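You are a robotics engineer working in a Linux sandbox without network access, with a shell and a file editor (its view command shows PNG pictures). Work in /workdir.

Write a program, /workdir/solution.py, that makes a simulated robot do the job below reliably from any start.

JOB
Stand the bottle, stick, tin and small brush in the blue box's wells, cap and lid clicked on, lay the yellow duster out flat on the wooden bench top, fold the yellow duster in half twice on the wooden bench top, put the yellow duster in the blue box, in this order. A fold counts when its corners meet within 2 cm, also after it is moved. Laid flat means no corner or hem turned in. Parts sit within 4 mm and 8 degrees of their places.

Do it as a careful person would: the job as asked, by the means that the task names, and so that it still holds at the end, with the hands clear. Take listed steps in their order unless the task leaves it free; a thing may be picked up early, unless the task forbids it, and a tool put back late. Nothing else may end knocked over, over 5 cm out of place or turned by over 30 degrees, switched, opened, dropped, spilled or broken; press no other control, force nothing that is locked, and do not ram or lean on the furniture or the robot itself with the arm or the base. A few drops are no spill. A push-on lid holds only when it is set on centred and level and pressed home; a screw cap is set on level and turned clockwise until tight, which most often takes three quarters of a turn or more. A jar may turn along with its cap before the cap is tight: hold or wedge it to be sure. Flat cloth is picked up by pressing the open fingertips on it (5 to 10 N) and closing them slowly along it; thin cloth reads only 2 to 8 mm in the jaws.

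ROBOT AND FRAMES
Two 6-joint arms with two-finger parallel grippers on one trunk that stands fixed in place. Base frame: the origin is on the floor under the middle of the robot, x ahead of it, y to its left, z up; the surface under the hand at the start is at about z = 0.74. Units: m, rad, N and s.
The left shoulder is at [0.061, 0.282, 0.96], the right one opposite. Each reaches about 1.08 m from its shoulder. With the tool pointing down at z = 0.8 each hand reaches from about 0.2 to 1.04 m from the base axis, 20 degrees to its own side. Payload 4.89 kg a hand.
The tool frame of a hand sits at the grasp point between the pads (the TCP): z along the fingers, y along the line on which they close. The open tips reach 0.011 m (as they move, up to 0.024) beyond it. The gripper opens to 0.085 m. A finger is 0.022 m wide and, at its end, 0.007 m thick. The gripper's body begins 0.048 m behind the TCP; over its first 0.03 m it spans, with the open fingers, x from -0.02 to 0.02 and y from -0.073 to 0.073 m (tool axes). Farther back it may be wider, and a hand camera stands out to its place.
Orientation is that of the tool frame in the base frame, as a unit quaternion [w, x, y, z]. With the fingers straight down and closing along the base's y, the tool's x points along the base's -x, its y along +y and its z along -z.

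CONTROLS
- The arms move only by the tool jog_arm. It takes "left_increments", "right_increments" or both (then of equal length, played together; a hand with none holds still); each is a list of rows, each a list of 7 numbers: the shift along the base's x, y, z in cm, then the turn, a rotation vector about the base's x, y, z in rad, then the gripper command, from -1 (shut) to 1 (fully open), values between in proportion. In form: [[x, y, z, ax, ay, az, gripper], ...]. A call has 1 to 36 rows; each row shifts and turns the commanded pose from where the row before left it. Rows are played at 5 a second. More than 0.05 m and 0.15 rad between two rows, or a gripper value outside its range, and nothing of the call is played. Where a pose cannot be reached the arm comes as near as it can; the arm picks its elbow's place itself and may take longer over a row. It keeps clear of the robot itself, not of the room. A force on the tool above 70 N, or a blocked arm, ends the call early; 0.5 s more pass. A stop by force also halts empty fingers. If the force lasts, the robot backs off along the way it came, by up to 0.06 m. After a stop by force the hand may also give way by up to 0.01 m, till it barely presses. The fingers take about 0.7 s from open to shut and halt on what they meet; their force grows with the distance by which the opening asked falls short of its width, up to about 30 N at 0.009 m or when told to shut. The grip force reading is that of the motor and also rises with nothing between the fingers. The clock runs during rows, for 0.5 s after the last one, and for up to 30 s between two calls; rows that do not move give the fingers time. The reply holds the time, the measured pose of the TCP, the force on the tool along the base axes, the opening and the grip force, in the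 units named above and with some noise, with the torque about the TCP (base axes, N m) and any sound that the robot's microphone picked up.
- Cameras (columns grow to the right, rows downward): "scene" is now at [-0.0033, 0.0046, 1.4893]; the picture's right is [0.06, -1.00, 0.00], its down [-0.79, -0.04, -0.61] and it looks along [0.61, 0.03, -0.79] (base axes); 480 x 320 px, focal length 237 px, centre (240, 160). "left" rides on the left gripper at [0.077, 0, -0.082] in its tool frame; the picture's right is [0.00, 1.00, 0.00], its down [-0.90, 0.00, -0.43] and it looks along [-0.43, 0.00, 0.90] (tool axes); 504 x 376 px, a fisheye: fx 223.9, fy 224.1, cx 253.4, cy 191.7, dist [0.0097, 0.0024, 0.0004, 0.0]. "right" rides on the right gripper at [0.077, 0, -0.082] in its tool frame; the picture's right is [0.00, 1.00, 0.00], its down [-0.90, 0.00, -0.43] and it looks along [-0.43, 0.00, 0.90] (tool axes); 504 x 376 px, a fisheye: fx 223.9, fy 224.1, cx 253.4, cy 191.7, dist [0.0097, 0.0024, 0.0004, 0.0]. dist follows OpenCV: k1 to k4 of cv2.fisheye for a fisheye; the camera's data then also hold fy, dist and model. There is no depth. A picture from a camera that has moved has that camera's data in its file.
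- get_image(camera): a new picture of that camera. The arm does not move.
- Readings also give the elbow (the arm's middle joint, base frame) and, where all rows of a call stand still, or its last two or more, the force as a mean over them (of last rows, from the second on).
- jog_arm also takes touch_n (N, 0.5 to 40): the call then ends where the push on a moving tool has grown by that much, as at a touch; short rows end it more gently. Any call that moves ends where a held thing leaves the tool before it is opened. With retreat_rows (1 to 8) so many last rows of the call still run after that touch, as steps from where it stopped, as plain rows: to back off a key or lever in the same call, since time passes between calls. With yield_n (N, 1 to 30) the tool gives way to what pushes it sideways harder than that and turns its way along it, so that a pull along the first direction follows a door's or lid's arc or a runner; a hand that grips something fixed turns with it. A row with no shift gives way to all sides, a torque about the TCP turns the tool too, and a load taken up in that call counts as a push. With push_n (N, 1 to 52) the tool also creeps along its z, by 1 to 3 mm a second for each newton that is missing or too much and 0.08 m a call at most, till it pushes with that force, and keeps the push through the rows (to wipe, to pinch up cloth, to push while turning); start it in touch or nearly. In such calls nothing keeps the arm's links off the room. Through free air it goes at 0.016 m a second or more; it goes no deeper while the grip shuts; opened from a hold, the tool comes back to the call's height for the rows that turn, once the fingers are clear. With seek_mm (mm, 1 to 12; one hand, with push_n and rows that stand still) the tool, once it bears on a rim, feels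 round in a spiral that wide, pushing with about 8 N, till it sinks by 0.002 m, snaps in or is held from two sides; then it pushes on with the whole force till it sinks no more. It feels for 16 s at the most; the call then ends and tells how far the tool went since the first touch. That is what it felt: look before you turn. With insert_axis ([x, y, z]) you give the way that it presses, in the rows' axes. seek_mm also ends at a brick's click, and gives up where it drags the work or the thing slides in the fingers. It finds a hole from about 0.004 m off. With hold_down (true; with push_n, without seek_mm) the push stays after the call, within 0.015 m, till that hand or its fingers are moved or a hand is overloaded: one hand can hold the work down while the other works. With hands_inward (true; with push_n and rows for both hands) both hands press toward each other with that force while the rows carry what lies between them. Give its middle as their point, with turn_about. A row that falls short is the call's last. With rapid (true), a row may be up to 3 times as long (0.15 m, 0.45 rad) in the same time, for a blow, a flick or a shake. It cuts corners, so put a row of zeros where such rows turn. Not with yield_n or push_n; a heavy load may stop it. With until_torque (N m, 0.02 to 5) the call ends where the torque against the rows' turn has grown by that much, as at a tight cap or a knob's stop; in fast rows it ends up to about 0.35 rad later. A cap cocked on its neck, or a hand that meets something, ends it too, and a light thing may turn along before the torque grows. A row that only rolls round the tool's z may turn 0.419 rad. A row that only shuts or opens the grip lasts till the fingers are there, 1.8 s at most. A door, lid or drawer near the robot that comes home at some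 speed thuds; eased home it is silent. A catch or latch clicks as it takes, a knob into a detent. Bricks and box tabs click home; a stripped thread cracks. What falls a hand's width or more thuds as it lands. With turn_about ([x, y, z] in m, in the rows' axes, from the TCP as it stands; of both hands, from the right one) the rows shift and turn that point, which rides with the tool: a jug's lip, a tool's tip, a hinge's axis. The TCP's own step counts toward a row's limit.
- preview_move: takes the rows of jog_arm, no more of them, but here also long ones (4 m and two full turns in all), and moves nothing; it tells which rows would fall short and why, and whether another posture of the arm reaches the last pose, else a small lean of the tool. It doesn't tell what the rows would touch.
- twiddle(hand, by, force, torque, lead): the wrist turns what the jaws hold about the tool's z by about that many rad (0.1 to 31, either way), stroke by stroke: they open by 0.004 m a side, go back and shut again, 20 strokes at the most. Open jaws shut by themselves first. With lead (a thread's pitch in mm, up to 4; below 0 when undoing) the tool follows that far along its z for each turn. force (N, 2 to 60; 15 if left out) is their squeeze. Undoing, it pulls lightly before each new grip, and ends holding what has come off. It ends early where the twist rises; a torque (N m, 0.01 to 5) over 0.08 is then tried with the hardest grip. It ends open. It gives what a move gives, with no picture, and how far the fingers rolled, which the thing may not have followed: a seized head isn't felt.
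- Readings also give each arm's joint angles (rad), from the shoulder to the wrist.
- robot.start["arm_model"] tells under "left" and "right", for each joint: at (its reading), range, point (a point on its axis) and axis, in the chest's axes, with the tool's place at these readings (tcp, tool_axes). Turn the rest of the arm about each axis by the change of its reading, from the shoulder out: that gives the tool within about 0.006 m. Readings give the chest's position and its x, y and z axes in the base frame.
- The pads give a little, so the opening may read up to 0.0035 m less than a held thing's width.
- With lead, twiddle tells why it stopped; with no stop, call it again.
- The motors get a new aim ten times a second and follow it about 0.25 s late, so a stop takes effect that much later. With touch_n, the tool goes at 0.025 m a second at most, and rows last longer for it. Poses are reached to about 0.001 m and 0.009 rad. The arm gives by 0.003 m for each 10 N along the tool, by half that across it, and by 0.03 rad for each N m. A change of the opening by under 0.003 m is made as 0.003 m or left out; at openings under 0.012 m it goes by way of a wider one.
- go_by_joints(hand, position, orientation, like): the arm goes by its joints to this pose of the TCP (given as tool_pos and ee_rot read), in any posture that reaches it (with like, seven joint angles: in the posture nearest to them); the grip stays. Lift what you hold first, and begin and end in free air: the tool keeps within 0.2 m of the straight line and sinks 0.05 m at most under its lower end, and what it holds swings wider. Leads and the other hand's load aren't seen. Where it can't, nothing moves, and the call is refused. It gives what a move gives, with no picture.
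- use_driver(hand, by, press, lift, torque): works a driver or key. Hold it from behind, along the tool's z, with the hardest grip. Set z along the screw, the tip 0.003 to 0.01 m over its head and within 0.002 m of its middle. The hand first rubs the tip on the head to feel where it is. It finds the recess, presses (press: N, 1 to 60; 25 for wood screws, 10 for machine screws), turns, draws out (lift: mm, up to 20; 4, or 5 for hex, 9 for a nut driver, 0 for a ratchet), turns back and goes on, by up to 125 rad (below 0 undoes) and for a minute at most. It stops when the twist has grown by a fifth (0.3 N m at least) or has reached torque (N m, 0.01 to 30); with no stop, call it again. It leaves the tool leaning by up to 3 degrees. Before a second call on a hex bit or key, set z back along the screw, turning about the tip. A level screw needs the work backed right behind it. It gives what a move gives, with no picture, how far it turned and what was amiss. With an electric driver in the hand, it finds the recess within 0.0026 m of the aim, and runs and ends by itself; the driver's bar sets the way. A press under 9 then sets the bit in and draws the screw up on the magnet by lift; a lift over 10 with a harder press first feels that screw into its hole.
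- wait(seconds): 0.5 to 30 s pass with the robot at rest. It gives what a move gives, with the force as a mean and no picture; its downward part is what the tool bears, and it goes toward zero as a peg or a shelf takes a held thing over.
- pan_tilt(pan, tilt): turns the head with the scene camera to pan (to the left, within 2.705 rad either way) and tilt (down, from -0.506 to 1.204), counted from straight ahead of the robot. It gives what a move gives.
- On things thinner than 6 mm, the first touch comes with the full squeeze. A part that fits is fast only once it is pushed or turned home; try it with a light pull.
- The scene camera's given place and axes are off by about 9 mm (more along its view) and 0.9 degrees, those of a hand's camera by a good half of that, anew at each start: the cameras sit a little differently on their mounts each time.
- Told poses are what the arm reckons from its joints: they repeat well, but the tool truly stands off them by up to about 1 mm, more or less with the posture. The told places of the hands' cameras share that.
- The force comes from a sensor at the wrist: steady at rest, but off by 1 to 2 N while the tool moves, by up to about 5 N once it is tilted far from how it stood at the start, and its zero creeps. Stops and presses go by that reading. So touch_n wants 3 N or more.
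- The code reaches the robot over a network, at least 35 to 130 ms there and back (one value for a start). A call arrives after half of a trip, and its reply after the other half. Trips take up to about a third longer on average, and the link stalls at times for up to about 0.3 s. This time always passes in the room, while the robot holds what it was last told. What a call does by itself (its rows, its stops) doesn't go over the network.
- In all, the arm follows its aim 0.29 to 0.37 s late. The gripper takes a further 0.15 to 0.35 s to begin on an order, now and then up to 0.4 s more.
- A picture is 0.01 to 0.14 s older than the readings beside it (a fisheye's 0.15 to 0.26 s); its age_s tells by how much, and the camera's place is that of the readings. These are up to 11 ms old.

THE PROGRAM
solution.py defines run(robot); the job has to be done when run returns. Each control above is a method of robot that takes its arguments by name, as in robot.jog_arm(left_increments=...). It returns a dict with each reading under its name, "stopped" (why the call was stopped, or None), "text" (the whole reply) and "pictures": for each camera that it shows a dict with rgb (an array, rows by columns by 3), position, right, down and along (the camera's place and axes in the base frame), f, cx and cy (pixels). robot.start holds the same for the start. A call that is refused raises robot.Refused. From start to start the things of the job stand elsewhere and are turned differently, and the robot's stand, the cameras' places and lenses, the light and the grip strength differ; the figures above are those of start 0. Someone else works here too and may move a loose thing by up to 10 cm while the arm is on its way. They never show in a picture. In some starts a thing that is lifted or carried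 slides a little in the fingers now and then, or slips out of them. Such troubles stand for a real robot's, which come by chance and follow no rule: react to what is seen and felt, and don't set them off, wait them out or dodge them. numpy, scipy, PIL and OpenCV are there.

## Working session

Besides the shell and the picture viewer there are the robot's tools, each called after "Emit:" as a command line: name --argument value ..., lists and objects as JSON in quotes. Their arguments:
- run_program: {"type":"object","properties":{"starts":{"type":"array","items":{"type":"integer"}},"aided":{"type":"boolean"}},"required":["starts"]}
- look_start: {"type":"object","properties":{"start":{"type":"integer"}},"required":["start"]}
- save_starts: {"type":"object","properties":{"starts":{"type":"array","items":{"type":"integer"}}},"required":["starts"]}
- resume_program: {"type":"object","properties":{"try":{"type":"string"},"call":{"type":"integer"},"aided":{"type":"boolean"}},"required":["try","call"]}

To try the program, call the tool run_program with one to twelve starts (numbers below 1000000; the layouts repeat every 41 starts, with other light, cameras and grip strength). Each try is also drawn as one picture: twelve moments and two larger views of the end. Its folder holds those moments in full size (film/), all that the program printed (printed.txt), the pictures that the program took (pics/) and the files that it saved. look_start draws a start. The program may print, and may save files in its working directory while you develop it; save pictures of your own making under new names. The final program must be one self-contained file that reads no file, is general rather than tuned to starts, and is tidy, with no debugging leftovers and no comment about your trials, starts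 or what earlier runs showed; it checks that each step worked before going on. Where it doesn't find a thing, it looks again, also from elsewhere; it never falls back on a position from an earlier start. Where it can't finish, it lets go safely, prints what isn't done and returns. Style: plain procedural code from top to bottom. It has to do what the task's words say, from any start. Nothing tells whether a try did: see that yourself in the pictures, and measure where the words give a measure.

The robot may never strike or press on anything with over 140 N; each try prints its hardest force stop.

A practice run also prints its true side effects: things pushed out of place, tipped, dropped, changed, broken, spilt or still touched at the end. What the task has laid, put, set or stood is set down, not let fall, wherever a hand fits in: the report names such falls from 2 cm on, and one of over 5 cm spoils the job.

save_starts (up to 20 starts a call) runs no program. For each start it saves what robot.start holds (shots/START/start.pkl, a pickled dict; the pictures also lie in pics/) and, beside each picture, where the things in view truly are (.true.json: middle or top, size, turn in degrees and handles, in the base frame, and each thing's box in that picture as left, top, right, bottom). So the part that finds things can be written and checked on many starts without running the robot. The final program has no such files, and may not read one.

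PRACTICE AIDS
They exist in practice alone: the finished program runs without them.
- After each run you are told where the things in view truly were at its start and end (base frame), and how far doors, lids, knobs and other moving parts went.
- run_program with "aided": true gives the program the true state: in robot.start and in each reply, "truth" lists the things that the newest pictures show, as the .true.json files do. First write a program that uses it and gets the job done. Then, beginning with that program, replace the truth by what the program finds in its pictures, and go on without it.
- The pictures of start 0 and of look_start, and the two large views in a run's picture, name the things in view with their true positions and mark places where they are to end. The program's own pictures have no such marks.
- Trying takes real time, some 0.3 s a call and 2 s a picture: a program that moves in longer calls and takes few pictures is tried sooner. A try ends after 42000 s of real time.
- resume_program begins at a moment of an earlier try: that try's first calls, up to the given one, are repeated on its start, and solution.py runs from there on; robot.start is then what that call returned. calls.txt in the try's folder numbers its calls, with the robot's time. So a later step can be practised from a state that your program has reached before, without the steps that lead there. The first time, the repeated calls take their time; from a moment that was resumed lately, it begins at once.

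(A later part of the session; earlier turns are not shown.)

Emit:
run_program --starts '[44,45,46,47,48,49,50,51,52,53,54,55]' --aided false

```text
start 44: the program ran to its end; ended at 691 s after 382 calls; force stops 0; side effects: none; picture: runs/056_start44/film.png
truly, at the start (base frame, m): cleaner bottle middle [0.558, 0.1, 0.79], turned -55.0 degrees; filler stick middle [0.712, -0.041, 0.769], turned -98.0 degrees; wax tin middle [0.833, 0.027, 0.759], turned -64.0 degrees; seam brush middle [0.781, -0.229, 0.757], turned -124.0 degrees; bottle cap middle [0.965, 0.135, 0.753], turned 58.0 degrees; tin lid middle [0.639, 0.192, 0.745], turned 114.0 degrees; yellow duster middle [0.702, 0.104, 0.757], its own corners [[0.724, 0.16, 0.75], [0.797, 0.146, 0.744], [0.629, 0.045, 0.741], [0.605, 0.107, 0.741]], 26% lying open; wooden bench top top [1.1, -0.343, 0.74], turned -45.0 degrees; blue box top [0.507, -0.082, 0.744], turned -45.0 degrees; care kit box middle [0.534, -0.11, 0.756], turned -45.0 degrees; green tray middle [0.672, -0.361, 0.752], turned -45.0 degrees
truly, at the end (base frame, m): cleaner bottle middle [0.671, -0.134, 0.804], turned 5.0 degrees; filler stick middle [0.634, -0.17, 0.783], turned -23.0 degrees; wax tin middle [0.597, -0.209, 0.773], turned -4.0 degrees; seam brush middle [0.553, -0.251, 0.771], turned 135.0 degrees; bottle cap middle [0.671, -0.134, 0.846], turned 109.0 degrees; tin lid middle [0.597, -0.209, 0.79], turned -171.0 degrees; yellow duster middle [0.506, -0.084, 0.747], its own corners [[0.512, 0.02, 0.745], [0.512, 0.024, 0.746], [0.515, 0.019, 0.749], [0.51, 0.021, 0.745]], 26% lying open; wooden bench top top [1.1, -0.343, 0.74], turned -45.0 degrees; blue box top [0.507, -0.082,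 0.744], turned -45.0 degrees; green tray middle [0.672, -0.361, 0.752], turned -45.0 degrees
cap: the cap is not where it was

start 45: the program ran to its end; ended at 1360 s after 619 calls; force stops 0; side effects: none; picture: runs/056_start45/film.png
truly, at the start (base frame, m): cleaner bottle middle [0.562, 0.174, 0.79], turned -44.0 degrees; filler stick middle [0.771, 0.161, 0.769], turned -78.0 degrees; wax tin middle [0.66, -0.057, 0.759], turned -59.0 degrees; seam brush middle [0.767, -0.19, 0.757], turned -113.0 degrees; bottle cap middle [0.545, 0.051, 0.753], turned -48.0 degrees; tin lid middle [0.84, -0.129, 0.745], turned -80.0 degrees; yellow duster middle [0.632, 0.104, 0.758], its own corners [[0.654, 0.16, 0.75], [0.726, 0.146, 0.744], [0.56, 0.044, 0.744], [0.535, 0.107, 0.741]], 26% lying open; wooden bench top top [1.029, -0.343, 0.74], turned -45.0 degrees; blue box top [0.436, -0.082, 0.744], turned -45.0 degrees; green tray middle [0.601, -0.361, 0.752], turned -45.0 degrees; care kit box middle [0.463, -0.11, 0.756], turned -45.0 degrees
truly, at the end (base frame, m): cleaner bottle middle [0.599, -0.133, 0.804], turned 32.0 degrees; filler stick middle [0.562, -0.168, 0.783], turned -18.0 degrees; wax tin middle [0.524, -0.207, 0.773], turned 1.0 degrees; seam brush middle [0.481, -0.248, 0.771], turned 134.0 degrees; bottle cap middle [0.599, -0.133, 0.846], turned -2.0 degrees; tin lid middle [0.524, -0.207, 0.79], turned -57.0 degrees; yellow duster middle [0.435, -0.08, 0.748], its own corners [[0.439, 0.021, 0.746], [0.428, 0.024, 0.746], [0.437, 0.027, 0.745], [0.441, 0.021, 0.746]], 26% lying open; wooden bench top top [1.029, -0.343, 0.74], turned -45.0 degrees; blue box top [0.434, -0.081, 0.744], turned -45.0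 degrees; green tray middle [0.601, -0.361, 0.752], turned -45.0 degrees
cap: the duster lay on the cap
duster: it slipped out of the fingers

start 46: the program ran to its end; ended at 831 s after 399 calls; force stops 0; side effects: none; picture: runs/056_start46/film.png
truly, at the start (base frame, m): cleaner bottle middle [0.88, 0.007, 0.79], turned -112.0 degrees; filler stick middle [0.581, 0.223, 0.769], turned 16.0 degrees; wax tin middle [0.64, 0.021, 0.759], turned -37.0 degrees; seam brush middle [0.816, 0.138, 0.757], turned 113.0 degrees; bottle cap middle [0.761, -0.177, 0.753], turned -145.0 degrees; tin lid middle [0.819, -0.069, 0.745], turned -42.0 degrees; yellow duster middle [0.666, 0.14, 0.758], its own corners [[0.689, 0.196, 0.75], [0.762, 0.181, 0.744], [0.594, 0.081, 0.741], [0.569, 0.142, 0.741]], 26% lying open; wooden bench top top [1.064, -0.308, 0.74], turned -45.0 degrees; blue box top [0.471, -0.047, 0.744], turned -45.0 degrees; green tray middle [0.636, -0.325, 0.752], turned -45.0 degrees; care kit box middle [0.499, -0.074, 0.756], turned -45.0 degrees
truly, at the end (base frame, m): cleaner bottle middle [0.636, -0.1, 0.804], turned -55.0 degrees; filler stick middle [0.599, -0.135, 0.783], turned 60.0 degrees; wax tin middle [0.557, -0.174, 0.773], turned 78.0 degrees; seam brush middle [0.516, -0.216, 0.772], turned 134.0 degrees; bottle cap middle [0.636, -0.1, 0.846], turned -119.0 degrees; tin lid middle [0.557, -0.174, 0.79], turned 32.0 degrees; yellow duster middle [0.474, -0.047, 0.747], its own corners [[0.479, 0.057, 0.746], [0.478, 0.055, 0.746], [0.477, 0.061, 0.748], [0.481, 0.056, 0.748]], 26% lying open; wooden bench top top [1.064, -0.308, 0.74], turned -45.0 degrees; blue box top [0.472, -0.046, 0.744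], turned -46.0 degrees; green tray middle [0.636, -0.325, 0.752], turned -45.0 degrees
duster: the hands do not hold two neighbouring corners

start 47: the program ran to its end; ended at 837 s after 474 calls; force stops 0; side effects: none; picture: runs/056_start47/film.png
truly, at the start (base frame, m): cleaner bottle middle [0.584, 0.201, 0.79], turned -81.0 degrees; filler stick middle [0.806, -0.077, 0.769], turned 58.0 degrees; wax tin middle [0.853, -0.181, 0.759], turned -121.0 degrees; seam brush middle [0.758, 0.036, 0.757], turned -112.0 degrees; bottle cap middle [0.581, 0.091, 0.753], turned -45.0 degrees; tin lid middle [0.835, 0.08, 0.745], turned -75.0 degrees; yellow duster middle [0.667, 0.14, 0.758], its own corners [[0.689, 0.196, 0.75], [0.762, 0.182, 0.745], [0.595, 0.078, 0.741], [0.57, 0.142, 0.741]], 26% lying open; wooden bench top top [1.064, -0.307, 0.74], turned -45.0 degrees; blue box top [0.471, -0.047, 0.744], turned -45.0 degrees; green tray middle [0.636, -0.325, 0.752], turned -45.0 degrees; care kit box middle [0.499, -0.074, 0.756], turned -45.0 degrees
truly, at the end (base frame, m): cleaner bottle middle [0.639, -0.099, 0.804], turned -7.0 degrees; filler stick middle [0.601, -0.135, 0.783], turned 155.0 degrees; wax tin middle [0.563, -0.172, 0.773], turned -91.0 degrees; seam brush middle [0.518, -0.216, 0.771], turned 135.0 degrees; bottle cap middle [0.639, -0.099, 0.846], turned 82.0 degrees; tin lid middle [0.843, 0.281, 0.747], turned 139.0 degrees; yellow duster middle [0.869, 0.31, 0.755], its own corners [[0.85, 0.338, 0.742], [0.951, 0.325, 0.741], [0.78, 0.223, 0.741], [0.784, 0.336, 0.765]], 21% lying open; wooden bench top top [1.064, -0.307, 0.74], turned -45.0 degrees; blue box top [0.473, -0.048, 0.744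], turned -45.0 degrees; green tray middle [0.636, -0.325, 0.752], turned -45.0 degrees
stick: it slipped out of the fingers
cap: the duster lay on the cap
lid: it slipped out of the fingers
lid: the duster lay on the lid
lid: the duster lay on the lid
lid: the duster lay on the lid
lid: the duster lay on the lid
lid: the lid was not found
lid: the lid was not found
lid: the lid was not found
Stopped, because the lid is not in the box
Not in the box: lid, folded duster

start 48: the program ran to its end; ended at 950 s after 489 calls; force stops 0; side effects: none; picture: runs/056_start48/film.png
truly, at the start (base frame, m): cleaner bottle middle [0.609, 0.249, 0.79], turned -167.0 degrees; filler stick middle [0.904, -0.037, 0.769], turned 53.0 degrees; wax tin middle [0.659, 0.062, 0.759], turned -40.0 degrees; seam brush middle [0.74, 0.04, 0.757], turned 177.0 degrees; bottle cap middle [0.617, 0.126, 0.753], turned -45.0 degrees; tin lid middle [0.852, 0.032, 0.745], turned 58.0 degrees; yellow duster middle [0.703, 0.176, 0.76], its own corners [[0.724, 0.231, 0.75], [0.797, 0.217, 0.745], [0.634, 0.122, 0.75], [0.606, 0.177, 0.741]], 25% lying open; wooden bench top top [1.1, -0.272, 0.74], turned -45.0 degrees; blue box top [0.507, -0.012, 0.744], turned -45.0 degrees; green tray middle [0.672, -0.29, 0.752], turned -45.0 degrees; care kit box middle [0.534, -0.039, 0.756], turned -45.0 degrees
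truly, at the end (base frame, m): cleaner bottle middle [0.671, -0.063, 0.804], turned -123.0 degrees; filler stick middle [0.635, -0.099, 0.783], turned 80.0 degrees; wax tin middle [0.595, -0.139, 0.773], turned 78.0 degrees; seam brush middle [0.554, -0.181, 0.771], turned 135.0 degrees; bottle cap middle [0.671, -0.063, 0.846], turned 0.0 degrees; tin lid middle [0.595, -0.139, 0.79], turned 88.0 degrees; yellow duster middle [0.507, -0.011, 0.747], its own corners [[0.509, 0.094, 0.748], [0.505, 0.092, 0.745], [0.509, 0.093, 0.745], [0.508, 0.097, 0.749]], 27% lying open; wooden bench top top [1.1, -0.272, 0.74], turned -45.0 degrees; blue box top [0.506, -0.012, 0.744], turned -45.0 degrees; green tray middle [0.672, -0.29, 0.752], turned -45.0 degrees
tin: the duster lay on the tin
tin: it slipped out of the fingers
tin: the fingers met something on their way to the tin
lid: the lid is not where it was

start 49: the program ran to its end; ended at 786 s after 417 calls; force stops 0; side effects: none; picture: runs/056_start49/film.png
truly, at the start (base frame, m): cleaner bottle middle [0.53, 0.157, 0.79], turned -60.0 degrees; filler stick middle [0.825, -0.122, 0.769], turned 89.0 degrees; wax tin middle [0.905, 0.098, 0.759], turned 148.0 degrees; seam brush middle [0.829, 0.004, 0.757], turned -176.0 degrees; bottle cap middle [0.546, 0.055, 0.753], turned -45.0 degrees; tin lid middle [0.72, -0.095, 0.745], turned -76.0 degrees; yellow duster middle [0.632, 0.104, 0.758], its own corners [[0.654, 0.16, 0.75], [0.726, 0.146, 0.745], [0.56, 0.043, 0.741], [0.535, 0.107, 0.741]], 26% lying open; wooden bench top top [1.029, -0.343, 0.74], turned -45.0 degrees; blue box top [0.436, -0.082, 0.744], turned -45.0 degrees; green tray middle [0.601, -0.361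, 0.752], turned -45.0 degrees; care kit box middle [0.463, -0.11, 0.756], turned -45.0 degrees
truly, at the end (base frame, m): cleaner bottle middle [0.601, -0.134, 0.804], turned 0.0 degrees; filler stick middle [0.565, -0.169, 0.783], turned 119.0 degrees; wax tin middle [0.524, -0.208, 0.773], turned -132.0 degrees; seam brush middle [0.483, -0.252, 0.771], turned 135.0 degrees; bottle cap middle [0.601, -0.134, 0.846], turned 0.0 degrees; tin lid middle [0.524, -0.208, 0.79], turned -2.0 degrees; yellow duster middle [0.438, -0.082, 0.747], its own corners [[0.441, 0.023, 0.745], [0.442, 0.023, 0.747], [0.442, 0.023, 0.746], [0.436, 0.02, 0.745]], 26% lying open; wooden bench top top [1.029, -0.343, 0.74], turned -45.0 degrees; blue box top [0.437, -0.083, 0.744], turned -45.0 degrees; green tray middle [0.601, -0.361, 0.752], turned -45.0 degrees
cap: the duster lay on the cap

start 50: the program ran to its end; ended at 700 s after 353 calls; force stops 0; side effects: none; picture: runs/056_start50/film.png
truly, at the start (base frame, m): cleaner bottle middle [0.9, 0.081, 0.79], turned -63.0 degrees; filler stick middle [0.87, -0.057, 0.769], turned -127.0 degrees; wax tin middle [0.685, 0.04, 0.759], turned -34.0 degrees; seam brush middle [0.798, 0.157, 0.757], turned 163.0 degrees; bottle cap middle [0.991, 0.019, 0.753], turned -41.0 degrees; tin lid middle [0.784, -0.092, 0.745], turned 55.0 degrees; yellow duster middle [0.702, 0.175, 0.757], its own corners [[0.724, 0.231, 0.75], [0.797, 0.217, 0.744], [0.629, 0.116, 0.741], [0.605, 0.178, 0.741]], 26% lying open; wooden bench top top [1.1, -0.272, 0.74], turned -45.0 degrees; blue box top [0.507, -0.012, 0.744], turned -45.0 degrees; green tray middle [0.672, -0.29, 0.752], turned -45.0 degrees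; care kit box middle [0.534, -0.039, 0.756], turned -45.0 degrees
truly, at the end (base frame, m): cleaner bottle middle [0.671, -0.065, 0.804], turned -12.0 degrees; filler stick middle [0.634, -0.1, 0.783], turned -98.0 degrees; wax tin middle [0.594, -0.137, 0.773], turned 101.0 degrees; seam brush middle [0.551, -0.18, 0.771], turned 134.0 degrees; bottle cap middle [0.671, -0.065, 0.846], turned 20.0 degrees; tin lid middle [0.594, -0.137, 0.79], turned 148.0 degrees; yellow duster middle [0.507, -0.011, 0.747], its own corners [[0.51, 0.093, 0.745], [0.512, 0.095, 0.746], [0.515, 0.093, 0.75], [0.511, 0.093, 0.745]], 27% lying open; wooden bench top top [1.1, -0.272, 0.74], turned -45.0 degrees; blue box top [0.507, -0.011, 0.744], turned -46.0 degrees; green tray middle [0.672, -0.29, 0.752], turned -45.0 degrees

start 51: the program ran to its end; ended at 838 s after 433 calls; force stops 0; side effects: none; picture: runs/056_start51/film.png
truly, at the start (base frame, m): cleaner bottle middle [0.548, 0.176, 0.79], turned -42.0 degrees; filler stick middle [0.755, -0.18, 0.769], turned -65.0 degrees; wax tin middle [0.709, 0.051, 0.759], turned -56.0 degrees; seam brush middle [1.03, 0.12, 0.757], turned -90.0 degrees; bottle cap middle [0.687, 0.3, 0.753], turned -42.0 degrees; tin lid middle [0.859, -0.028, 0.745], turned 31.0 degrees; yellow duster middle [0.702, 0.175, 0.757], its own corners [[0.724, 0.231, 0.75], [0.797, 0.217, 0.744], [0.629, 0.116, 0.741], [0.605, 0.178, 0.741]], 26% lying open; wooden bench top top [1.1, -0.272, 0.74], turned -45.0 degrees; blue box top [0.507, -0.012, 0.744], turned -45.0 degrees; green tray middle [0.672, -0.29, 0.752], turned -45.0 degrees; care kit box middle [0.534, -0.039, 0.756], turned -45.0 degrees
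truly, at the end (base frame, m): cleaner bottle middle [0.67, -0.063, 0.804], turned 37.0 degrees; filler stick middle [0.633, -0.097, 0.783], turned -35.0 degrees; wax tin middle [0.593, -0.135, 0.773], turned 71.0 degrees; seam brush middle [0.552, -0.179, 0.771], turned -45.0 degrees; bottle cap middle [0.67, -0.063, 0.846], turned 64.0 degrees; tin lid middle [0.593, -0.135, 0.79], turned 59.0 degrees; yellow duster middle [0.511, -0.015, 0.747], its own corners [[0.513, 0.087, 0.745], [0.517, 0.086, 0.745], [0.517, 0.089, 0.746], [0.513, 0.095, 0.745]], 26% lying open; wooden bench top top [1.1, -0.272, 0.74], turned -45.0 degrees; blue box top [0.506, -0.01, 0.744], turned -45.0 degrees; green tray middle [0.672, -0.29, 0.752], turned -45.0 degrees
lid: it slipped out of the fingers
duster: the hands do not hold two neighbouring corners

start 52: the program ran to its end; ended at 1224 s after 561 calls; force stops 0; side effects: none; picture: runs/056_start52/film.png
truly, at the start (base frame, m): cleaner bottle middle [0.598, 0.225, 0.79], turned -170.0 degrees; filler stick middle [0.968, 0.173, 0.769], turned -130.0 degrees; wax tin middle [0.697, 0.041, 0.759], turned -23.0 degrees; seam brush middle [0.934, 0.061, 0.757], turned -103.0 degrees; bottle cap middle [0.753, -0.116, 0.753], turned -65.0 degrees; tin lid middle [0.85, 0.148, 0.745], turned 26.0 degrees; yellow duster middle [0.702, 0.174, 0.757], its own corners [[0.724, 0.231, 0.75], [0.797, 0.217, 0.744], [0.629, 0.116, 0.741], [0.605, 0.178, 0.741]], 27% lying open; wooden bench top top [1.1, -0.272, 0.74], turned -45.0 degrees; blue box top [0.507, -0.012, 0.744], turned -45.0 degrees; green tray middle [0.672, -0.29, 0.752], turned -45.0 degrees; care kit box middle [0.534, -0.039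, 0.756], turned -45.0 degrees
truly, at the end (base frame, m): cleaner bottle middle [0.671, -0.063, 0.804], turned -110.0 degrees; filler stick middle [0.635, -0.098, 0.783], turned -85.0 degrees; wax tin middle [0.594, -0.137, 0.773], turned 102.0 degrees; seam brush middle [0.552, -0.179, 0.771], turned 135.0 degrees; bottle cap middle [0.671, -0.063, 0.846], turned -35.0 degrees; tin lid middle [0.594, -0.137, 0.79], turned 88.0 degrees; yellow duster middle [0.512, -0.012, 0.747], its own corners [[0.508, 0.096, 0.751], [0.513, 0.092, 0.745], [0.507, 0.09, 0.748], [0.509, 0.093, 0.75]], 25% lying open; wooden bench top top [1.1, -0.272, 0.74], turned -45.0 degrees; blue box top [0.507, -0.011, 0.744], turned -45.0 degrees; green tray middle [0.672, -0.29, 0.752], turned -45.0 degrees
duster: the corners of the folded duster do not meet

start 53: the program ran to its end; ended at 881 s after 440 calls; force stops 0; side effects: none; picture: runs/056_start53/film.png
truly, at the start (base frame, m): cleaner bottle middle [0.546, 0.163, 0.79], turned -14.0 degrees; filler stick middle [0.888, 0.021, 0.769], turned 108.0 degrees; wax tin middle [0.622, -0.036, 0.759], turned -27.0 degrees; seam brush middle [0.767, 0.024, 0.757], turned 142.0 degrees; bottle cap middle [0.546, 0.055, 0.753], turned -45.0 degrees; tin lid middle [0.829, -0.085, 0.745], turned -48.0 degrees; yellow duster middle [0.632, 0.104, 0.758], its own corners [[0.654, 0.16, 0.75], [0.726, 0.146, 0.745], [0.56, 0.043, 0.741], [0.535, 0.107, 0.741]], 26% lying open; wooden bench top top [1.029, -0.343, 0.74], turned -45.0 degrees; blue box top [0.436, -0.082, 0.744], turned -45.0 degrees; green tray middle [0.601, -0.361, 0.752], turned -45.0 degrees; care kit box middle [0.463, -0.11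, 0.756], turned -45.0 degrees
truly, at the end (base frame, m): cleaner bottle middle [0.604, -0.133, 0.804], turned 64.0 degrees; filler stick middle [0.567, -0.169, 0.783], turned 170.0 degrees; wax tin middle [0.526, -0.207, 0.773], turned 124.0 degrees; seam brush middle [0.485, -0.251, 0.771], turned 134.0 degrees; bottle cap middle [0.604, -0.133, 0.846], turned 90.0 degrees; tin lid middle [0.526, -0.207, 0.79], turned -7.0 degrees; yellow duster middle [0.438, -0.08, 0.747], its own corners [[0.441, 0.025, 0.749], [0.444, 0.025, 0.749], [0.441, 0.025, 0.745], [0.433, 0.024, 0.746]], 26% lying open; wooden bench top top [1.029, -0.343, 0.74], turned -45.0 degrees; blue box top [0.439, -0.082, 0.744], turned -45.0 degrees; green tray middle [0.601, -0.361, 0.752], turned -45.0 degrees
cap: the duster lay on the cap
lid: it slipped out of the fingers

start 54: the program ran to its end; ended at 2672 s after 1270 calls; force stops 0; side effects: none; picture: runs/056_start54/film.png
truly, at the start (base frame, m): cleaner bottle middle [0.48, 0.116, 0.79], turned -97.0 degrees; filler stick middle [0.649, -0.08, 0.769], turned 32.0 degrees; wax tin middle [0.769, 0.101, 0.759], turned 51.0 degrees; seam brush middle [0.683, -0.026, 0.757], turned 1.0 degrees; bottle cap middle [0.552, 0.162, 0.753], turned -112.0 degrees; tin lid middle [0.771, -0.267, 0.745], turned -127.0 degrees; yellow duster middle [0.631, 0.104, 0.757], its own corners [[0.654, 0.16, 0.75], [0.726, 0.146, 0.744], [0.559, 0.045, 0.741], [0.534, 0.107, 0.741]], 26% lying open; wooden bench top top [1.029, -0.343, 0.74], turned -45.0 degrees; blue box top [0.436, -0.082, 0.744], turned -45.0 degrees; care kit box middle [0.463, -0.11, 0.756], turned -45.0 degrees; green tray middle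 [0.601, -0.361, 0.752], turned -45.0 degrees
truly, at the end (base frame, m): cleaner bottle middle [0.595, -0.136, 0.804], turned -19.0 degrees; filler stick middle [0.559, -0.17, 0.783], turned 167.0 degrees; wax tin middle [0.52, -0.208, 0.773], turned 109.0 degrees; seam brush middle [0.476, -0.25, 0.771], turned -46.0 degrees; bottle cap middle [0.595, -0.136, 0.846], turned -17.0 degrees; tin lid middle [0.52, -0.208, 0.79], turned -83.0 degrees; yellow duster middle [0.438, -0.087, 0.747], its own corners [[0.437, 0.018, 0.747], [0.447, 0.015, 0.745], [0.446, 0.019, 0.748], [0.443, -0.001, 0.747]], 26% lying open; wooden bench top top [1.029, -0.343, 0.74], turned -45.0 degrees; blue box top [0.432, -0.081, 0.744], turned -46.0 degrees; green tray middle [0.601, -0.361, 0.752], turned -45.0 degrees
duster: the corners of the folded duster do not meet
duster: it slipped out of the fingers
duster: the hands do not hold two neighbouring corners
duster: it slipped out of the fingers
duster: the hands do not hold two neighbouring corners

start 55: the program ran to its end; ended at 665 s after 292 calls; force stops 0; side effects: none; picture: runs/056_start55/film.png
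truly, at the start (base frame, m): cleaner bottle middle [0.482, 0.103, 0.79], turned -155.0 degrees; filler stick middle [0.743, -0.279, 0.769], turned -1.0 degrees; wax tin middle [0.626, -0.043, 0.759], turned -50.0 degrees; seam brush middle [0.847, -0.117, 0.757], turned 137.0 degrees; bottle cap middle [0.736, 0.026, 0.753], turned -156.0 degrees; tin lid middle [0.931, -0.049, 0.745], turned 102.0 degrees; yellow duster middle [0.631, 0.104, 0.757], its own corners [[0.654, 0.16, 0.75], [0.726, 0.146, 0.744], [0.559, 0.045, 0.741], [0.534, 0.107, 0.741]], 27% lying open; wooden bench top top [1.029, -0.343, 0.74], turned -45.0 degrees; blue box top [0.436, -0.082, 0.744], turned -45.0 degrees; green tray middle [0.601, -0.361, 0.752], turned -45.0 degrees; care kit box middle [0.463, -0.11, 0.756], turned -45.0 degrees
truly, at the end (base frame, m): cleaner bottle middle [0.712, -0.102, 0.79], turned 54.0 degrees; filler stick middle [0.743, -0.279, 0.769], turned -1.0 degrees; wax tin middle [0.626, -0.043, 0.759], turned -50.0 degrees; seam brush middle [0.847, -0.117, 0.757], turned 137.0 degrees; bottle cap middle [0.736, 0.026, 0.753], turned -156.0 degrees; tin lid middle [0.923, -0.051, 0.745], turned 89.0 degrees; yellow duster middle [0.631, 0.104, 0.757], its own corners [[0.654, 0.16, 0.75], [0.726, 0.146, 0.744], [0.559, 0.045, 0.741], [0.534, 0.107, 0.741]], 27% lying open; wooden bench top top [1.029, -0.343, 0.74], turned -45.0 degrees; blue box top [0.436, -0.082, 0.744], turned -45.0 degrees; green tray middle [0.601, -0.361, 0.752], turned -45.0 degrees
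bottle: the bottle did not go in
bottle: the bottle did not go in
bottle: the left hand did not get to [ 0.19 -0.14  0.82]
bottle: the part is not in the right hand
bottle: there is no way to take hold of the toppled bottle
bottle: the part is not in the right hand
bottle: the bottle did not go in
bottle: the bottle is not where it was
Stopped, because the bottle is not in the box
Not in the box: bottle, stick, tin, brush, cap, lid, folded duster
```

```bash
cd /workdir/runs/056_start55; ls | head; ls pics | wc -l; ls pics | head -20; head -70 calls.txt | cut -c1-220
```

```text
calls.txt
film
film.png
pics
printed.txt
solution.py
136
000_left.json
000_left.png
000_right.json
000_right.png
000_scene.json
000_scene.png
005_right.json
005_right.png
010_left.json
010_left.png
013_left.json
013_left.png
017_left.json
017_left.png
021_left.json
021_left.png
024_left.json
024_left.png
038_left.json
038_left.png
1 3.5 s jog_arm
2 5.8 s jog_arm
3 6.6 s jog_arm
4 6.7 s get_image
5 10.0 s jog_arm
6 13.4 s jog_arm
7 14.3 s jog_arm
8 14.4 s get_image
9 16.7 s jog_arm
10 17.5 s jog_arm
11 17.6 s get_image
12 20.1 s jog_arm
13 21.0 s jog_arm
14 21.1 s get_image
15 29.5 s jog_arm
16 30.4 s jog_arm
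17 30.4 s get_image
18 31.8 s jog_arm
19 32.6 s jog_arm
20 32.7 s get_image
21 33.7 s jog_arm
22 34.6 s jog_arm
23 35.5 s jog_arm
24 39.1 s jog_arm
25 40.0 s jog_arm
26 40.8 s jog_arm
27 42.9 s jog_arm
28 44.4 s jog_arm
29 47.8 s jog_arm
30 48.6 s jog_arm
31 48.7 s get_image
32 50.6 s jog_arm
33 51.5 s jog_arm
34 52.3 s jog_arm
35 53.2 s jog_arm
36 54.4 s jog_arm
37 56.7 s jog_arm
38 58.0 s jog_arm
39 59.0 s jog_arm
40 60.5 s jog_arm
41 61.9 s jog_arm
42 65.4 s jog_arm
43 68.7 s jog_arm
44 69.6 s jog_arm
45 69.6 s get_image
46 73.1 s jog_arm
47 77.2 s jog_arm
48 78.0 s jog_arm
49 78.1 s get_image
50 80.5 s jog_arm
51 81.3 s jog_arm
52 81.4 s get_image
53 83.9 s jog_arm
54 84.8 s jog_arm
55 84.9 s get_image
56 89.3 s jog_arm
57 90.2 s jog_arm
58 90.2 s get_image
59 104.6 s jog_arm
60 106.8 s jog_arm
61 107.7 s jog_arm
62 107.8 s get_image
63 117.2 s jog_arm
64 118.0 s jog_arm
65 118.1 s get_image
66 129.9 s jog_arm
67 134.2 s jog_arm
68 135.1 s jog_arm
69 135.1 s get_image
70 136.5 s jog_arm
```

View /workdir/runs/056_start55/film.png

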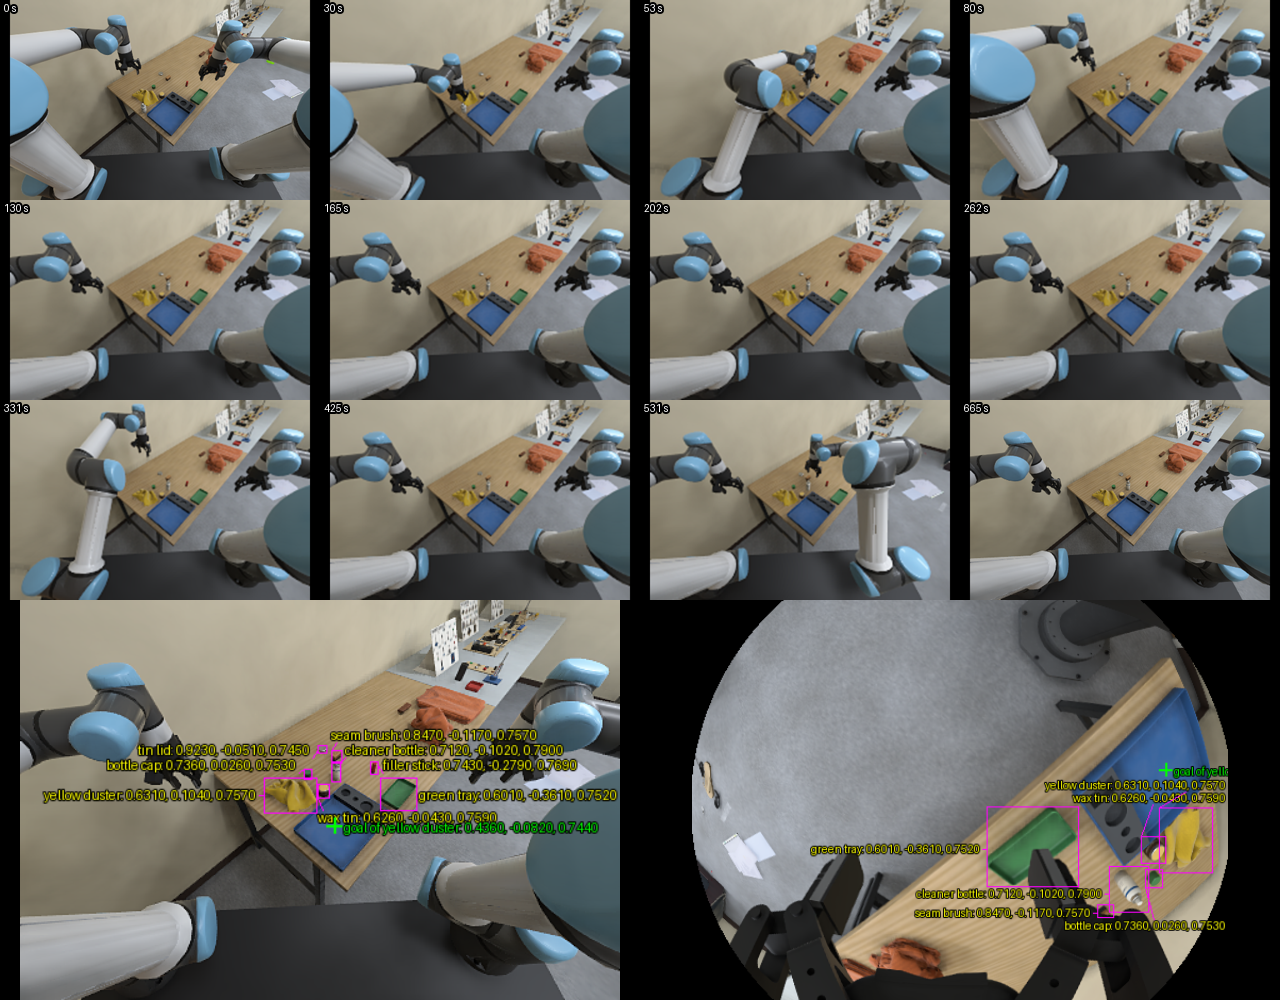

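```bash
cd /workdir/runs/056_start55; ls pics/*.png | sed 's/pics\///' | tr '\n' ' '; cat pics/038_left.json; rm -f /tmp/m.png; python3 - <<'EOF'
import cv2,numpy as np,glob
fs=sorted(glob.glob('pics/*.png'))[3:12]
ims=[cv2.imread(f) for f in fs]
for f,i in zip(fs,ims): cv2.putText(i,f[5:-4],(5,20),0,0.6,(255,255,255))
cv2.imwrite('/tmp/m.png',np.vstack([np.hstack(ims[k:k+3]) for k in (0,3,6)]))
EOF
cat /workdir/dev/p3_find.py
```

```text
000_left.png 000_right.png 000_scene.png 005_right.png 010_left.png 013_left.png 017_left.png 021_left.png 024_left.png 038_left.png 055_right.png 060_left.png 064_left.png 067_left.png 071_left.png 076_right.png 080_right.png 085_left.png 089_left.png 098_left.png 112_right.png 117_left.png 120_left.png 123_left.png 127_left.png 132_right.png 144_right.png 149_left.png 152_left.png 155_left.png 160_right.png 164_right.png 167_right.png 171_right.png 183_right.png 188_left.png 191_left.png 194_left.png 199_right.png 202_right.png 206_right.png 209_right.png 214_right.png 218_left.png 221_left.png 224_left.png 229_right.png 232_right.png 236_right.png 239_right.png 251_right.png 255_left.png 258_left.png 262_left.png 266_right.png 270_right.png 274_left.png 277_left.png 286_left.png 302_right.png 307_left.png 310_left.png 313_left.png 316_left.png 320_right.png 324_right.png 328_left.png 331_left.png {"position": [0.5725, -0.1543, 0.9556], "right": [-0.7042, 0.71, -0.0002], "down": [0.6392, 0.6341, 0.4352], "along": [0.3091, 0.3064, -0.9003], "f": 223.9, "cx": 253.4, "cy": 191.7, "fy": 224.1, "dist": [0.0097, 0.0024, 0.0004, 0.0], "model": "fisheye", "age_s": 0.181}

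# ---------------------------------------------------------------- finding things

def tints(rgb):
    """Per pixel, the logs of red over green, of green over blue and of the brightness."""
    light = np.log(rgb + 8)
    return np.stack([light[..., 0] - light[..., 1], light[..., 1] - light[..., 2], light.mean(-1)], -1)


def add_tints(view, wood_points):
    """Give the view its tints as they differ from the wood's; NaN where the gripper or lens rim hides the scene."""
    tint = tints(cv2.GaussianBlur(view.rgb, (0, 0), 1.0))
    seen = sample(tint, project(view, wood_points), np.nan).reshape(-1, 3)
    wood = np.array([0.16, 0.29, np.percentile(tint[..., 2], 70)])
    for tolerance in (0.16, 0.1, 0.07):
        close = np.linalg.norm((seen - wood) * [1, 1, 0.15], axis=1) < tolerance
        if close.sum() > 30:
            wood = np.median(seen[close], 0)
    view.tint, view.likeness = np.float32(tint - wood), {}
    dark = cv2.connectedComponents(np.uint8(view.tint[..., 2] < np.where(view.tint[..., 1] > 0.1, -1.8, -0.95)))[1]
    border = np.unique(np.r_[dark[0], dark[-1], dark[:, 0], dark[:, -1]])
    view.tint[cv2.dilate(np.uint8(np.isin(dark, border[border > 0])), np.ones((5, 5))) > 0] = np.nan
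    return view


def likeness(view, colour):
    if colour not in view.likeness:
        view.likeness[colour] = np.float32(np.exp(-0.5 * np.sum(((view.tint - colour[0]) / colour[1]) ** 2, -1) ** 2))
    return view.likeness[colour]


def grid_points(centre, yaw, half_u, half_v, cell):
    u, v = np.meshgrid(np.arange(-half_u, half_u + 1e-6, cell), np.arange(-half_v, half_v + 1e-6, cell), indexing="ij")
    return centre + u[..., None] * heading(yaw) + v[..., None] * heading(yaw + math.pi / 2)


def placed(points, places, yaws):
    """The points of a thing, for each of its places and yaws."""
    cos, sin = np.cos(yaws)[..., None], np.sin(yaws)[..., None]
    x, y, z = points.T
    return places[..., None, :] + np.stack([cos * x - sin * y, sin * x + cos * y, z + 0 * cos], -1)


def pattern_scores(views, pattern, places, yaw):
    """How well the views show a pattern of (colour, points, weight) at each place; with no yaw it faces each camera."""
    scores = 0.0
    for colour, points, weight in pattern:
        values = []
        for view in views:
            to_camera = view.position - places
            yaws = np.arctan2(to_camera[..., 1], to_camera[..., 0]) if yaw is None else np.array(yaw)
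            values.append(sample(likeness(view, colour), project(view, placed(points, places, yaws)), np.nan))
        values = np.concatenate(values, -1)
        scores += weight * np.nansum(values, -1) / (np.isfinite(values).sum(-1) + 0.25 * len(points))
    return scores


def best_place(views, pattern, places, yaws):
    """The place and yaw at which the pattern fits best, and its score."""
    scores = np.array([pattern_scores(views, pattern, places, yaw) for yaw in yaws])
    turn, index = np.unravel_index(np.argmax(scores), scores.shape)
    return places[index], yaws[turn], float(scores[turn, index])


def places_showing(views, colour, places, z):
    """Those of the places at which some view shows this colour at height z above them."""
    places = places.reshape(-1, 3)
    shown = np.any([sample(likeness(view, colour), project(view, places + z * UP)) > 0.3 for view in views], 0)
    return places[shown] if shown.any() else places[:1]


def silhouette(tiers, eye, count=32):
    """The outline of a part, in its own axes, as seen from the eye."""
    pieces = []
    for size, low, high in tiers:
        points, tangents, outward = rim(size, high, count)
        points[np.sum(outward * (eye - points), 1) > 0, 2] = low
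        pieces.append((points, tangents, outward))
        if high > low and not np.ndim(size) and math.hypot(eye[0], eye[1]) > 1.5 * size:
            sides = [heading(bearing(eye) + s * math.acos(size / math.hypot(eye[0], eye[1]))) for s in (-1, 1)]
            pieces.append(straight_edges([(size * s + low * UP, size * s + high * UP, s) for s in sides], count // 6))
    edges = joined(*pieces)
    for size, _, high in tiers[1:]:
        share = (high - edges[0][:, 2:]) / (eye[2] - edges[0][:, 2:])
        shown = (share[:, 0] <= 0) | (np.hypot(*(edges[0] + share * (eye - edges[0]))[:, :2].T) > size + 0.001)
        edges = [column[shown] for column in edges]
    return edges


def part_pattern(part):
    """The part's colour within its patch and none of it round about."""
    size, low, high = part.patch
    points, _, outward = silhouette([part.patch], np.array([0.3, 0.0, 0.3]), 12)
    middle = (low + high) / 2 * UP
    inside = np.r_[points - 0.002 * outward, middle + (points - middle) * 0.5]
    outside = np.r_[points + 0.003 * outward, points + 0.009 * outward]
    pattern = [(part.colour, inside, 1.0), (part.colour, outside, -1.5)]
    if part is PARTS["tin"]:
        pattern += [(BROWN, rim(0.024, 0.018, 12)[0][[0, 1, -2, -1]], 0.4), (YELLOW, outside, -0.5)]
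    return pattern


def ways_to_lie(name):
    """The ways in which a part may rest: points of its skin, round the place at which to hold it, and their colours."""
    grip, foot_colour, bands = SKINS[name]
    rings = [(colour, size, z) for colour, size, low, high in bands for z in np.arange(low + 0.0007, high, 0.0014)]
    for end, (colour, size, z) in ((foot_colour, rings[0]), (PARTS[name].colour, rings[-1])):
        rings += [(end if share < 0.82 else colour, np.multiply(size, share), z) for share in np.arange(0.05, 1.0, 0.07)]
    skin = np.concatenate([rim(size, z, 72)[0] for _, size, z in rings])
    colours = {colour: np.repeat([ring[0] == colour for ring in rings], 72) for colour, _, _ in rings}
    lies = []
    for spin, tilt in [(1, 0), (1, 1)] + [(1, 2)] * (PARTS[name].height < 0.05) + [(0, 1)] * (name == "brush"):
        points = Rotation.from_euler("zy", [spin * math.pi / 2, tilt * math.pi / 2]).apply(skin)
        size = np.ptp(points, axis=0)
        lies.append(SimpleNamespace(upright=tilt == 0, grip=grip if tilt == 1 else size[0] / 2, width=size[1], height=size[2],
                                    points=points - [grip * (tilt == 1), 0.0, points[:, 2].min()], colours=colours))
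    return lies


def lie_pattern(lie, to_eye, cell):
    """The colours that a resting part shows in this direction, weighted by their areas, and none of them round about."""
    across = unit(np.cross(to_eye, [0.6, 0.8, 0.0]))
    plane = np.array([across, np.cross(to_eye, across)])
    order = np.argsort(lie.points @ -to_eye)
    shown = order[np.unique(np.round(lie.points[order] @ plane.T / cell) @ [1, 1000], return_index=True)[1]]
    ways = rim(1.0, 0.0, 20)[2][:, :2] @ plane
    outermost = lie.points[np.argmax(lie.points @ ways.T, 0)]
    ring = np.concatenate([(2 * outermost + np.roll(outermost, 1, 0)) / 3 + gap * ways for gap in (0.004, 0.008)])
    areas = [(colour, lie.points[shown[has[shown]]]) for colour, has in lie.colours.items() if has[shown].any()]
    return [(colour, points, sign * len(inside) * cell ** 2) for colour, inside in areas for points, sign in ((inside, 1.0), (ring, -1.0))]


def box_pattern():
    floor = grid_points(np.array([-0.04, 0.0, 0.005]), 0.0, 0.08, 0.08, 0.04).reshape(-1, 3)
    foam = grid_points(np.array([WELL_LINE, 0.0, FOAM]), 0.0, 0.02, 0.1, 0.04).reshape(-1, 3)
    return [(BLUE, floor, 1.0), (BLUE, foam, -0.5), (GREY_FOAM, foam, 0.5),
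            (BLUE, rim(np.add(BOX, 0.012), 0.02, 24)[0], -1.0), (WOOD, rim(np.subtract(BOX, 0.01), 0.02, 24)[0], -1.0)]


def bench_outline():
    """The near end and the front edge of the bench top, from the corner between them."""
    return straight_edges([((0, 0, 0), (0, BENCH_WIDTH, 0), (-1, 0, 0)), ((0, 0, 0), (0.8, 0, 0), (0, -1, 0))], 24)


def fit_level(view, edges, place, yaw, spans, rising=False):
    """Fit the place and yaw of a thing that stands level; also returns how well it fits."""
    def outline(numbers):
        turn = Rotation.from_euler("z", numbers[2]).as_matrix()
        return in_picture(lambda points: project(view, at_height(numbers, place[2]) + points @ turn.T), *edges)

    numbers, quality = fit_outline(view.rgb, outline, [place[0], place[1], yaw], spans, [0.005, 0.005, 0.02], rising)
    return at_height(numbers, place[2]), numbers[2], quality


def find_box(views, places, last_yaw=None):
    """Set the middle of the box and the yaw of its end with the wells; tells whether the views show it."""
    places = places_showing(views, BLUE, places, 0.005)
    yaws = np.arange(36) * math.pi / 18 if last_yaw is None else last_yaw + np.arange(-4, 5) * math.pi / 18
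    place, yaw, score = best_place(views, box_pattern(), places, yaws)
    near = grid_points(place, yaw, 0.02, 0.02, 0.004).reshape(-1, 3)
    place, yaw, score = best_place(views, box_pattern(), near, yaw + np.arange(-0.15, 0.16, 0.025))
    if score > 0.5:
        st.box, st.box_yaw = place, yaw
    return score > 0.5


def find_bench(views, near, yaw, span):
    """Set the bench top's near front corner and its yaw, searching within span of a first guess."""
    points, _, outward = bench_outline()
    gap = span / 12
    pattern = [(WOOD, points - gap * outward / 2, 1.0), (WOOD, points + gap * outward / 2, -1.0),
               (WOOD, points + 3 * gap * outward, -1.0)]
    places = grid_points(near, yaw, span, span, span / 24).reshape(-1, 3)
    corner, yaw, score = best_place(views, pattern, places, yaw + np.linspace(-0.8, 0.8, 17) * span)
    view = min(views, key=lambda view: np.linalg.norm(view.position - corner))
    st.bench_corner, st.bench_yaw, _ = fit_level(view, bench_outline(), corner, yaw, [gap, gap, gap])
    return score > 0.3


def bench_points(cell):
    """A grid over the part of the bench top that the hands can reach."""
    return grid_points(on_bench(0.33, BENCH_WIDTH / 2), st.bench_yaw, 0.325, BENCH_WIDTH / 2 - 0.005, cell)


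def in_box(u, v, z):
    return st.box + u * heading(st.box_yaw) + v * heading(st.box_yaw + math.pi / 2) + z * UP


def seat(name):
    """Where the foot of a part belongs."""
    part = PARTS[name]
    if part.well:
        return in_box(WELL_LINE, part.well[0], WELL_FLOOR)
    return seat(part.closes[0]) + part.closes[1] * UP


def on_ground(points):
    """The points, set on what lies under them: the bench top, the box's floor or its foam."""
    u, v = ((points - st.box) @ heading(st.box_yaw + turn) for turn in (0, math.pi / 2))
    height = np.where((np.abs(u) < BOX[0]) & (np.abs(v) < BOX[1]), np.where(u > FOAM_EDGE, FOAM, 0.004), 0.0)
    return points * [1, 1, 0] + (TABLE + height)[..., None] * UP


def move_box(view, edges, spans, rising):
    place, yaw, quality = fit_level(view, edges, st.box, st.box_yaw, spans, rising)
    if quality > 0.25:
        st.box, st.box_yaw = place, yaw
    return quality > 0.25


def fit_box(view):
    """Correct the box's place from its rim and the edge of its foam; tells whether they fitted."""
    foam = straight_edges([((FOAM_EDGE, -0.11, FOAM), (FOAM_EDGE, 0.11, FOAM), (-1, 0, 0))], 12)
    return move_box(view, joined(rim(BOX, 0.032, 48), foam), [0.02, 0.02, 0.06], False)


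def fit_wells(view):
    """Correct the box's place from its empty wells; tells whether they fitted."""
    wells = [(rim(part.well[1], FOAM), part.well[0]) for name, part in PARTS.items() if part.well and name not in st.done]
    edges = joined(*[(points + [WELL_LINE, v, 0], *rest) for (points, *rest), v in wells])
    return move_box(view, edges, [0.007, 0.007, 0.02], True)


def fit_part(view, name, place, rotation, spans, hidden=0.0):
    """Fit a part's place and rotation to its edges, leaving out what is below the height hidden."""
    part = PARTS[name]
    edges = silhouette(part.tiers, rotation.inv().apply(view.position - place))
    edges = [column[edges[0][:, 2] >= hidden] for column in edges]
    middle = (part.height - part.depth) * UP

    def moved(numbers):
        turned = rotation * Rotation.from_rotvec(numbers[3:])
        return place + rotation.apply(middle + numbers[:3]) - turned.apply(middle), turned

    def outline(numbers):
        foot, turned = moved(numbers)
        return in_picture(lambda points: project(view, foot + turned.apply(points)), *edges)

    image = view.rgb
    if name == "brush":
        image = cv2.GaussianBlur(100 * ((image[..., [1, 1, 1]] + 8) / (image[..., :1] + 8)) ** 3, (0, 0), 1.0)
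    numbers, quality = fit_outline(image, outline, np.zeros(6), spans, np.divide(spans, 3), name == "brush")
    return (*moved(numbers), quality)


def find_part(views, name, places):
    """The best of these places for the part, its yaw there and the score."""
    part = PARTS[name]
    places = places_showing(views, part.colour, places, part.patch[2] - 0.004)
    yaws = np.arange(18) * math.pi / 18 if name == "brush" else [None]
    place, yaw, score = best_place(views, part_pattern(part), places, yaws)
    return place, yaw or 0.0, score


def measure_part(view, name, near, hidden=0.0):
    """The place and yaw of a part that stands close to near, or None if the view does not show it."""
    place, yaw, score = find_part([view], name, grid_points(near, 0.0, 0.024, 0.024, 0.0015))
    place, rotation, quality = fit_part(view, name, place, Rotation.from_euler("z", yaw),
                                        [0.012, 0.012, 0, 0, 0, 0.2 * (name == "brush")], hidden)
    return (place, bearing(rotation.apply([1, 0, 0]))) if score > 0.15 and score + quality > 0.5 else None
```

View /tmp/m.png

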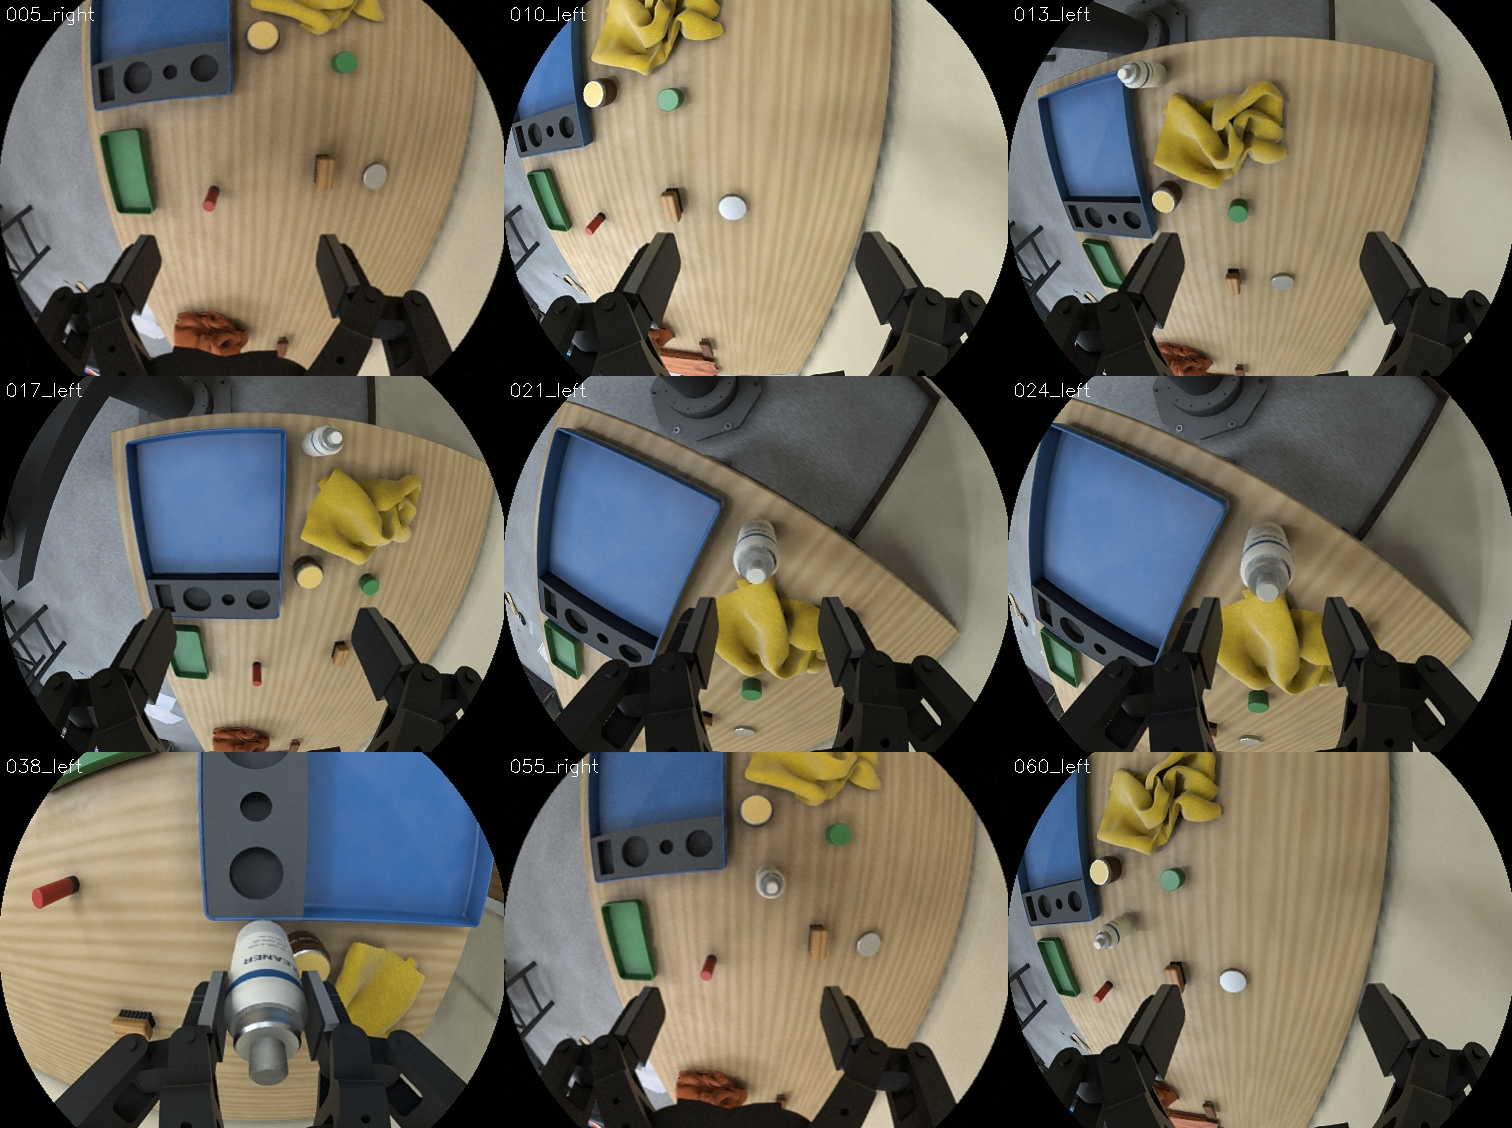

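Emit:
save_starts --starts '[44,45,46,47,48,49,50,51,52,53,54,55]'

```text
shots/44: start.pkl, pics/000_scene.true.json, pics/000_right.true.json, pics/000_left.true.json
shots/45: start.pkl, pics/000_scene.true.json, pics/000_right.true.json, pics/000_left.true.json
shots/46: start.pkl, pics/000_scene.true.json, pics/000_right.true.json, pics/000_left.true.json
shots/47: start.pkl, pics/000_scene.true.json, pics/000_right.true.json, pics/000_left.true.json
shots/48: start.pkl, pics/000_scene.true.json, pics/000_right.true.json, pics/000_left.true.json
shots/49: start.pkl, pics/000_scene.true.json, pics/000_right.true.json, pics/000_left.true.json
shots/50: start.pkl, pics/000_scene.true.json, pics/000_right.true.json, pics/000_left.true.json
shots/51: start.pkl, pics/000_scene.true.json, pics/000_right.true.json, pics/000_left.true.json
shots/52: start.pkl, pics/000_scene.true.json, pics/000_right.true.json, pics/000_left.true.json
shots/53: start.pkl, pics/000_scene.true.json, pics/000_right.true.json, pics/000_left.true.json
shots/54: start.pkl, pics/000_scene.true.json, pics/000_right.true.json, pics/000_left.true.json
shots/55: start.pkl, pics/000_scene.true.json, pics/000_right.true.json, pics/000_left.true.json
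```

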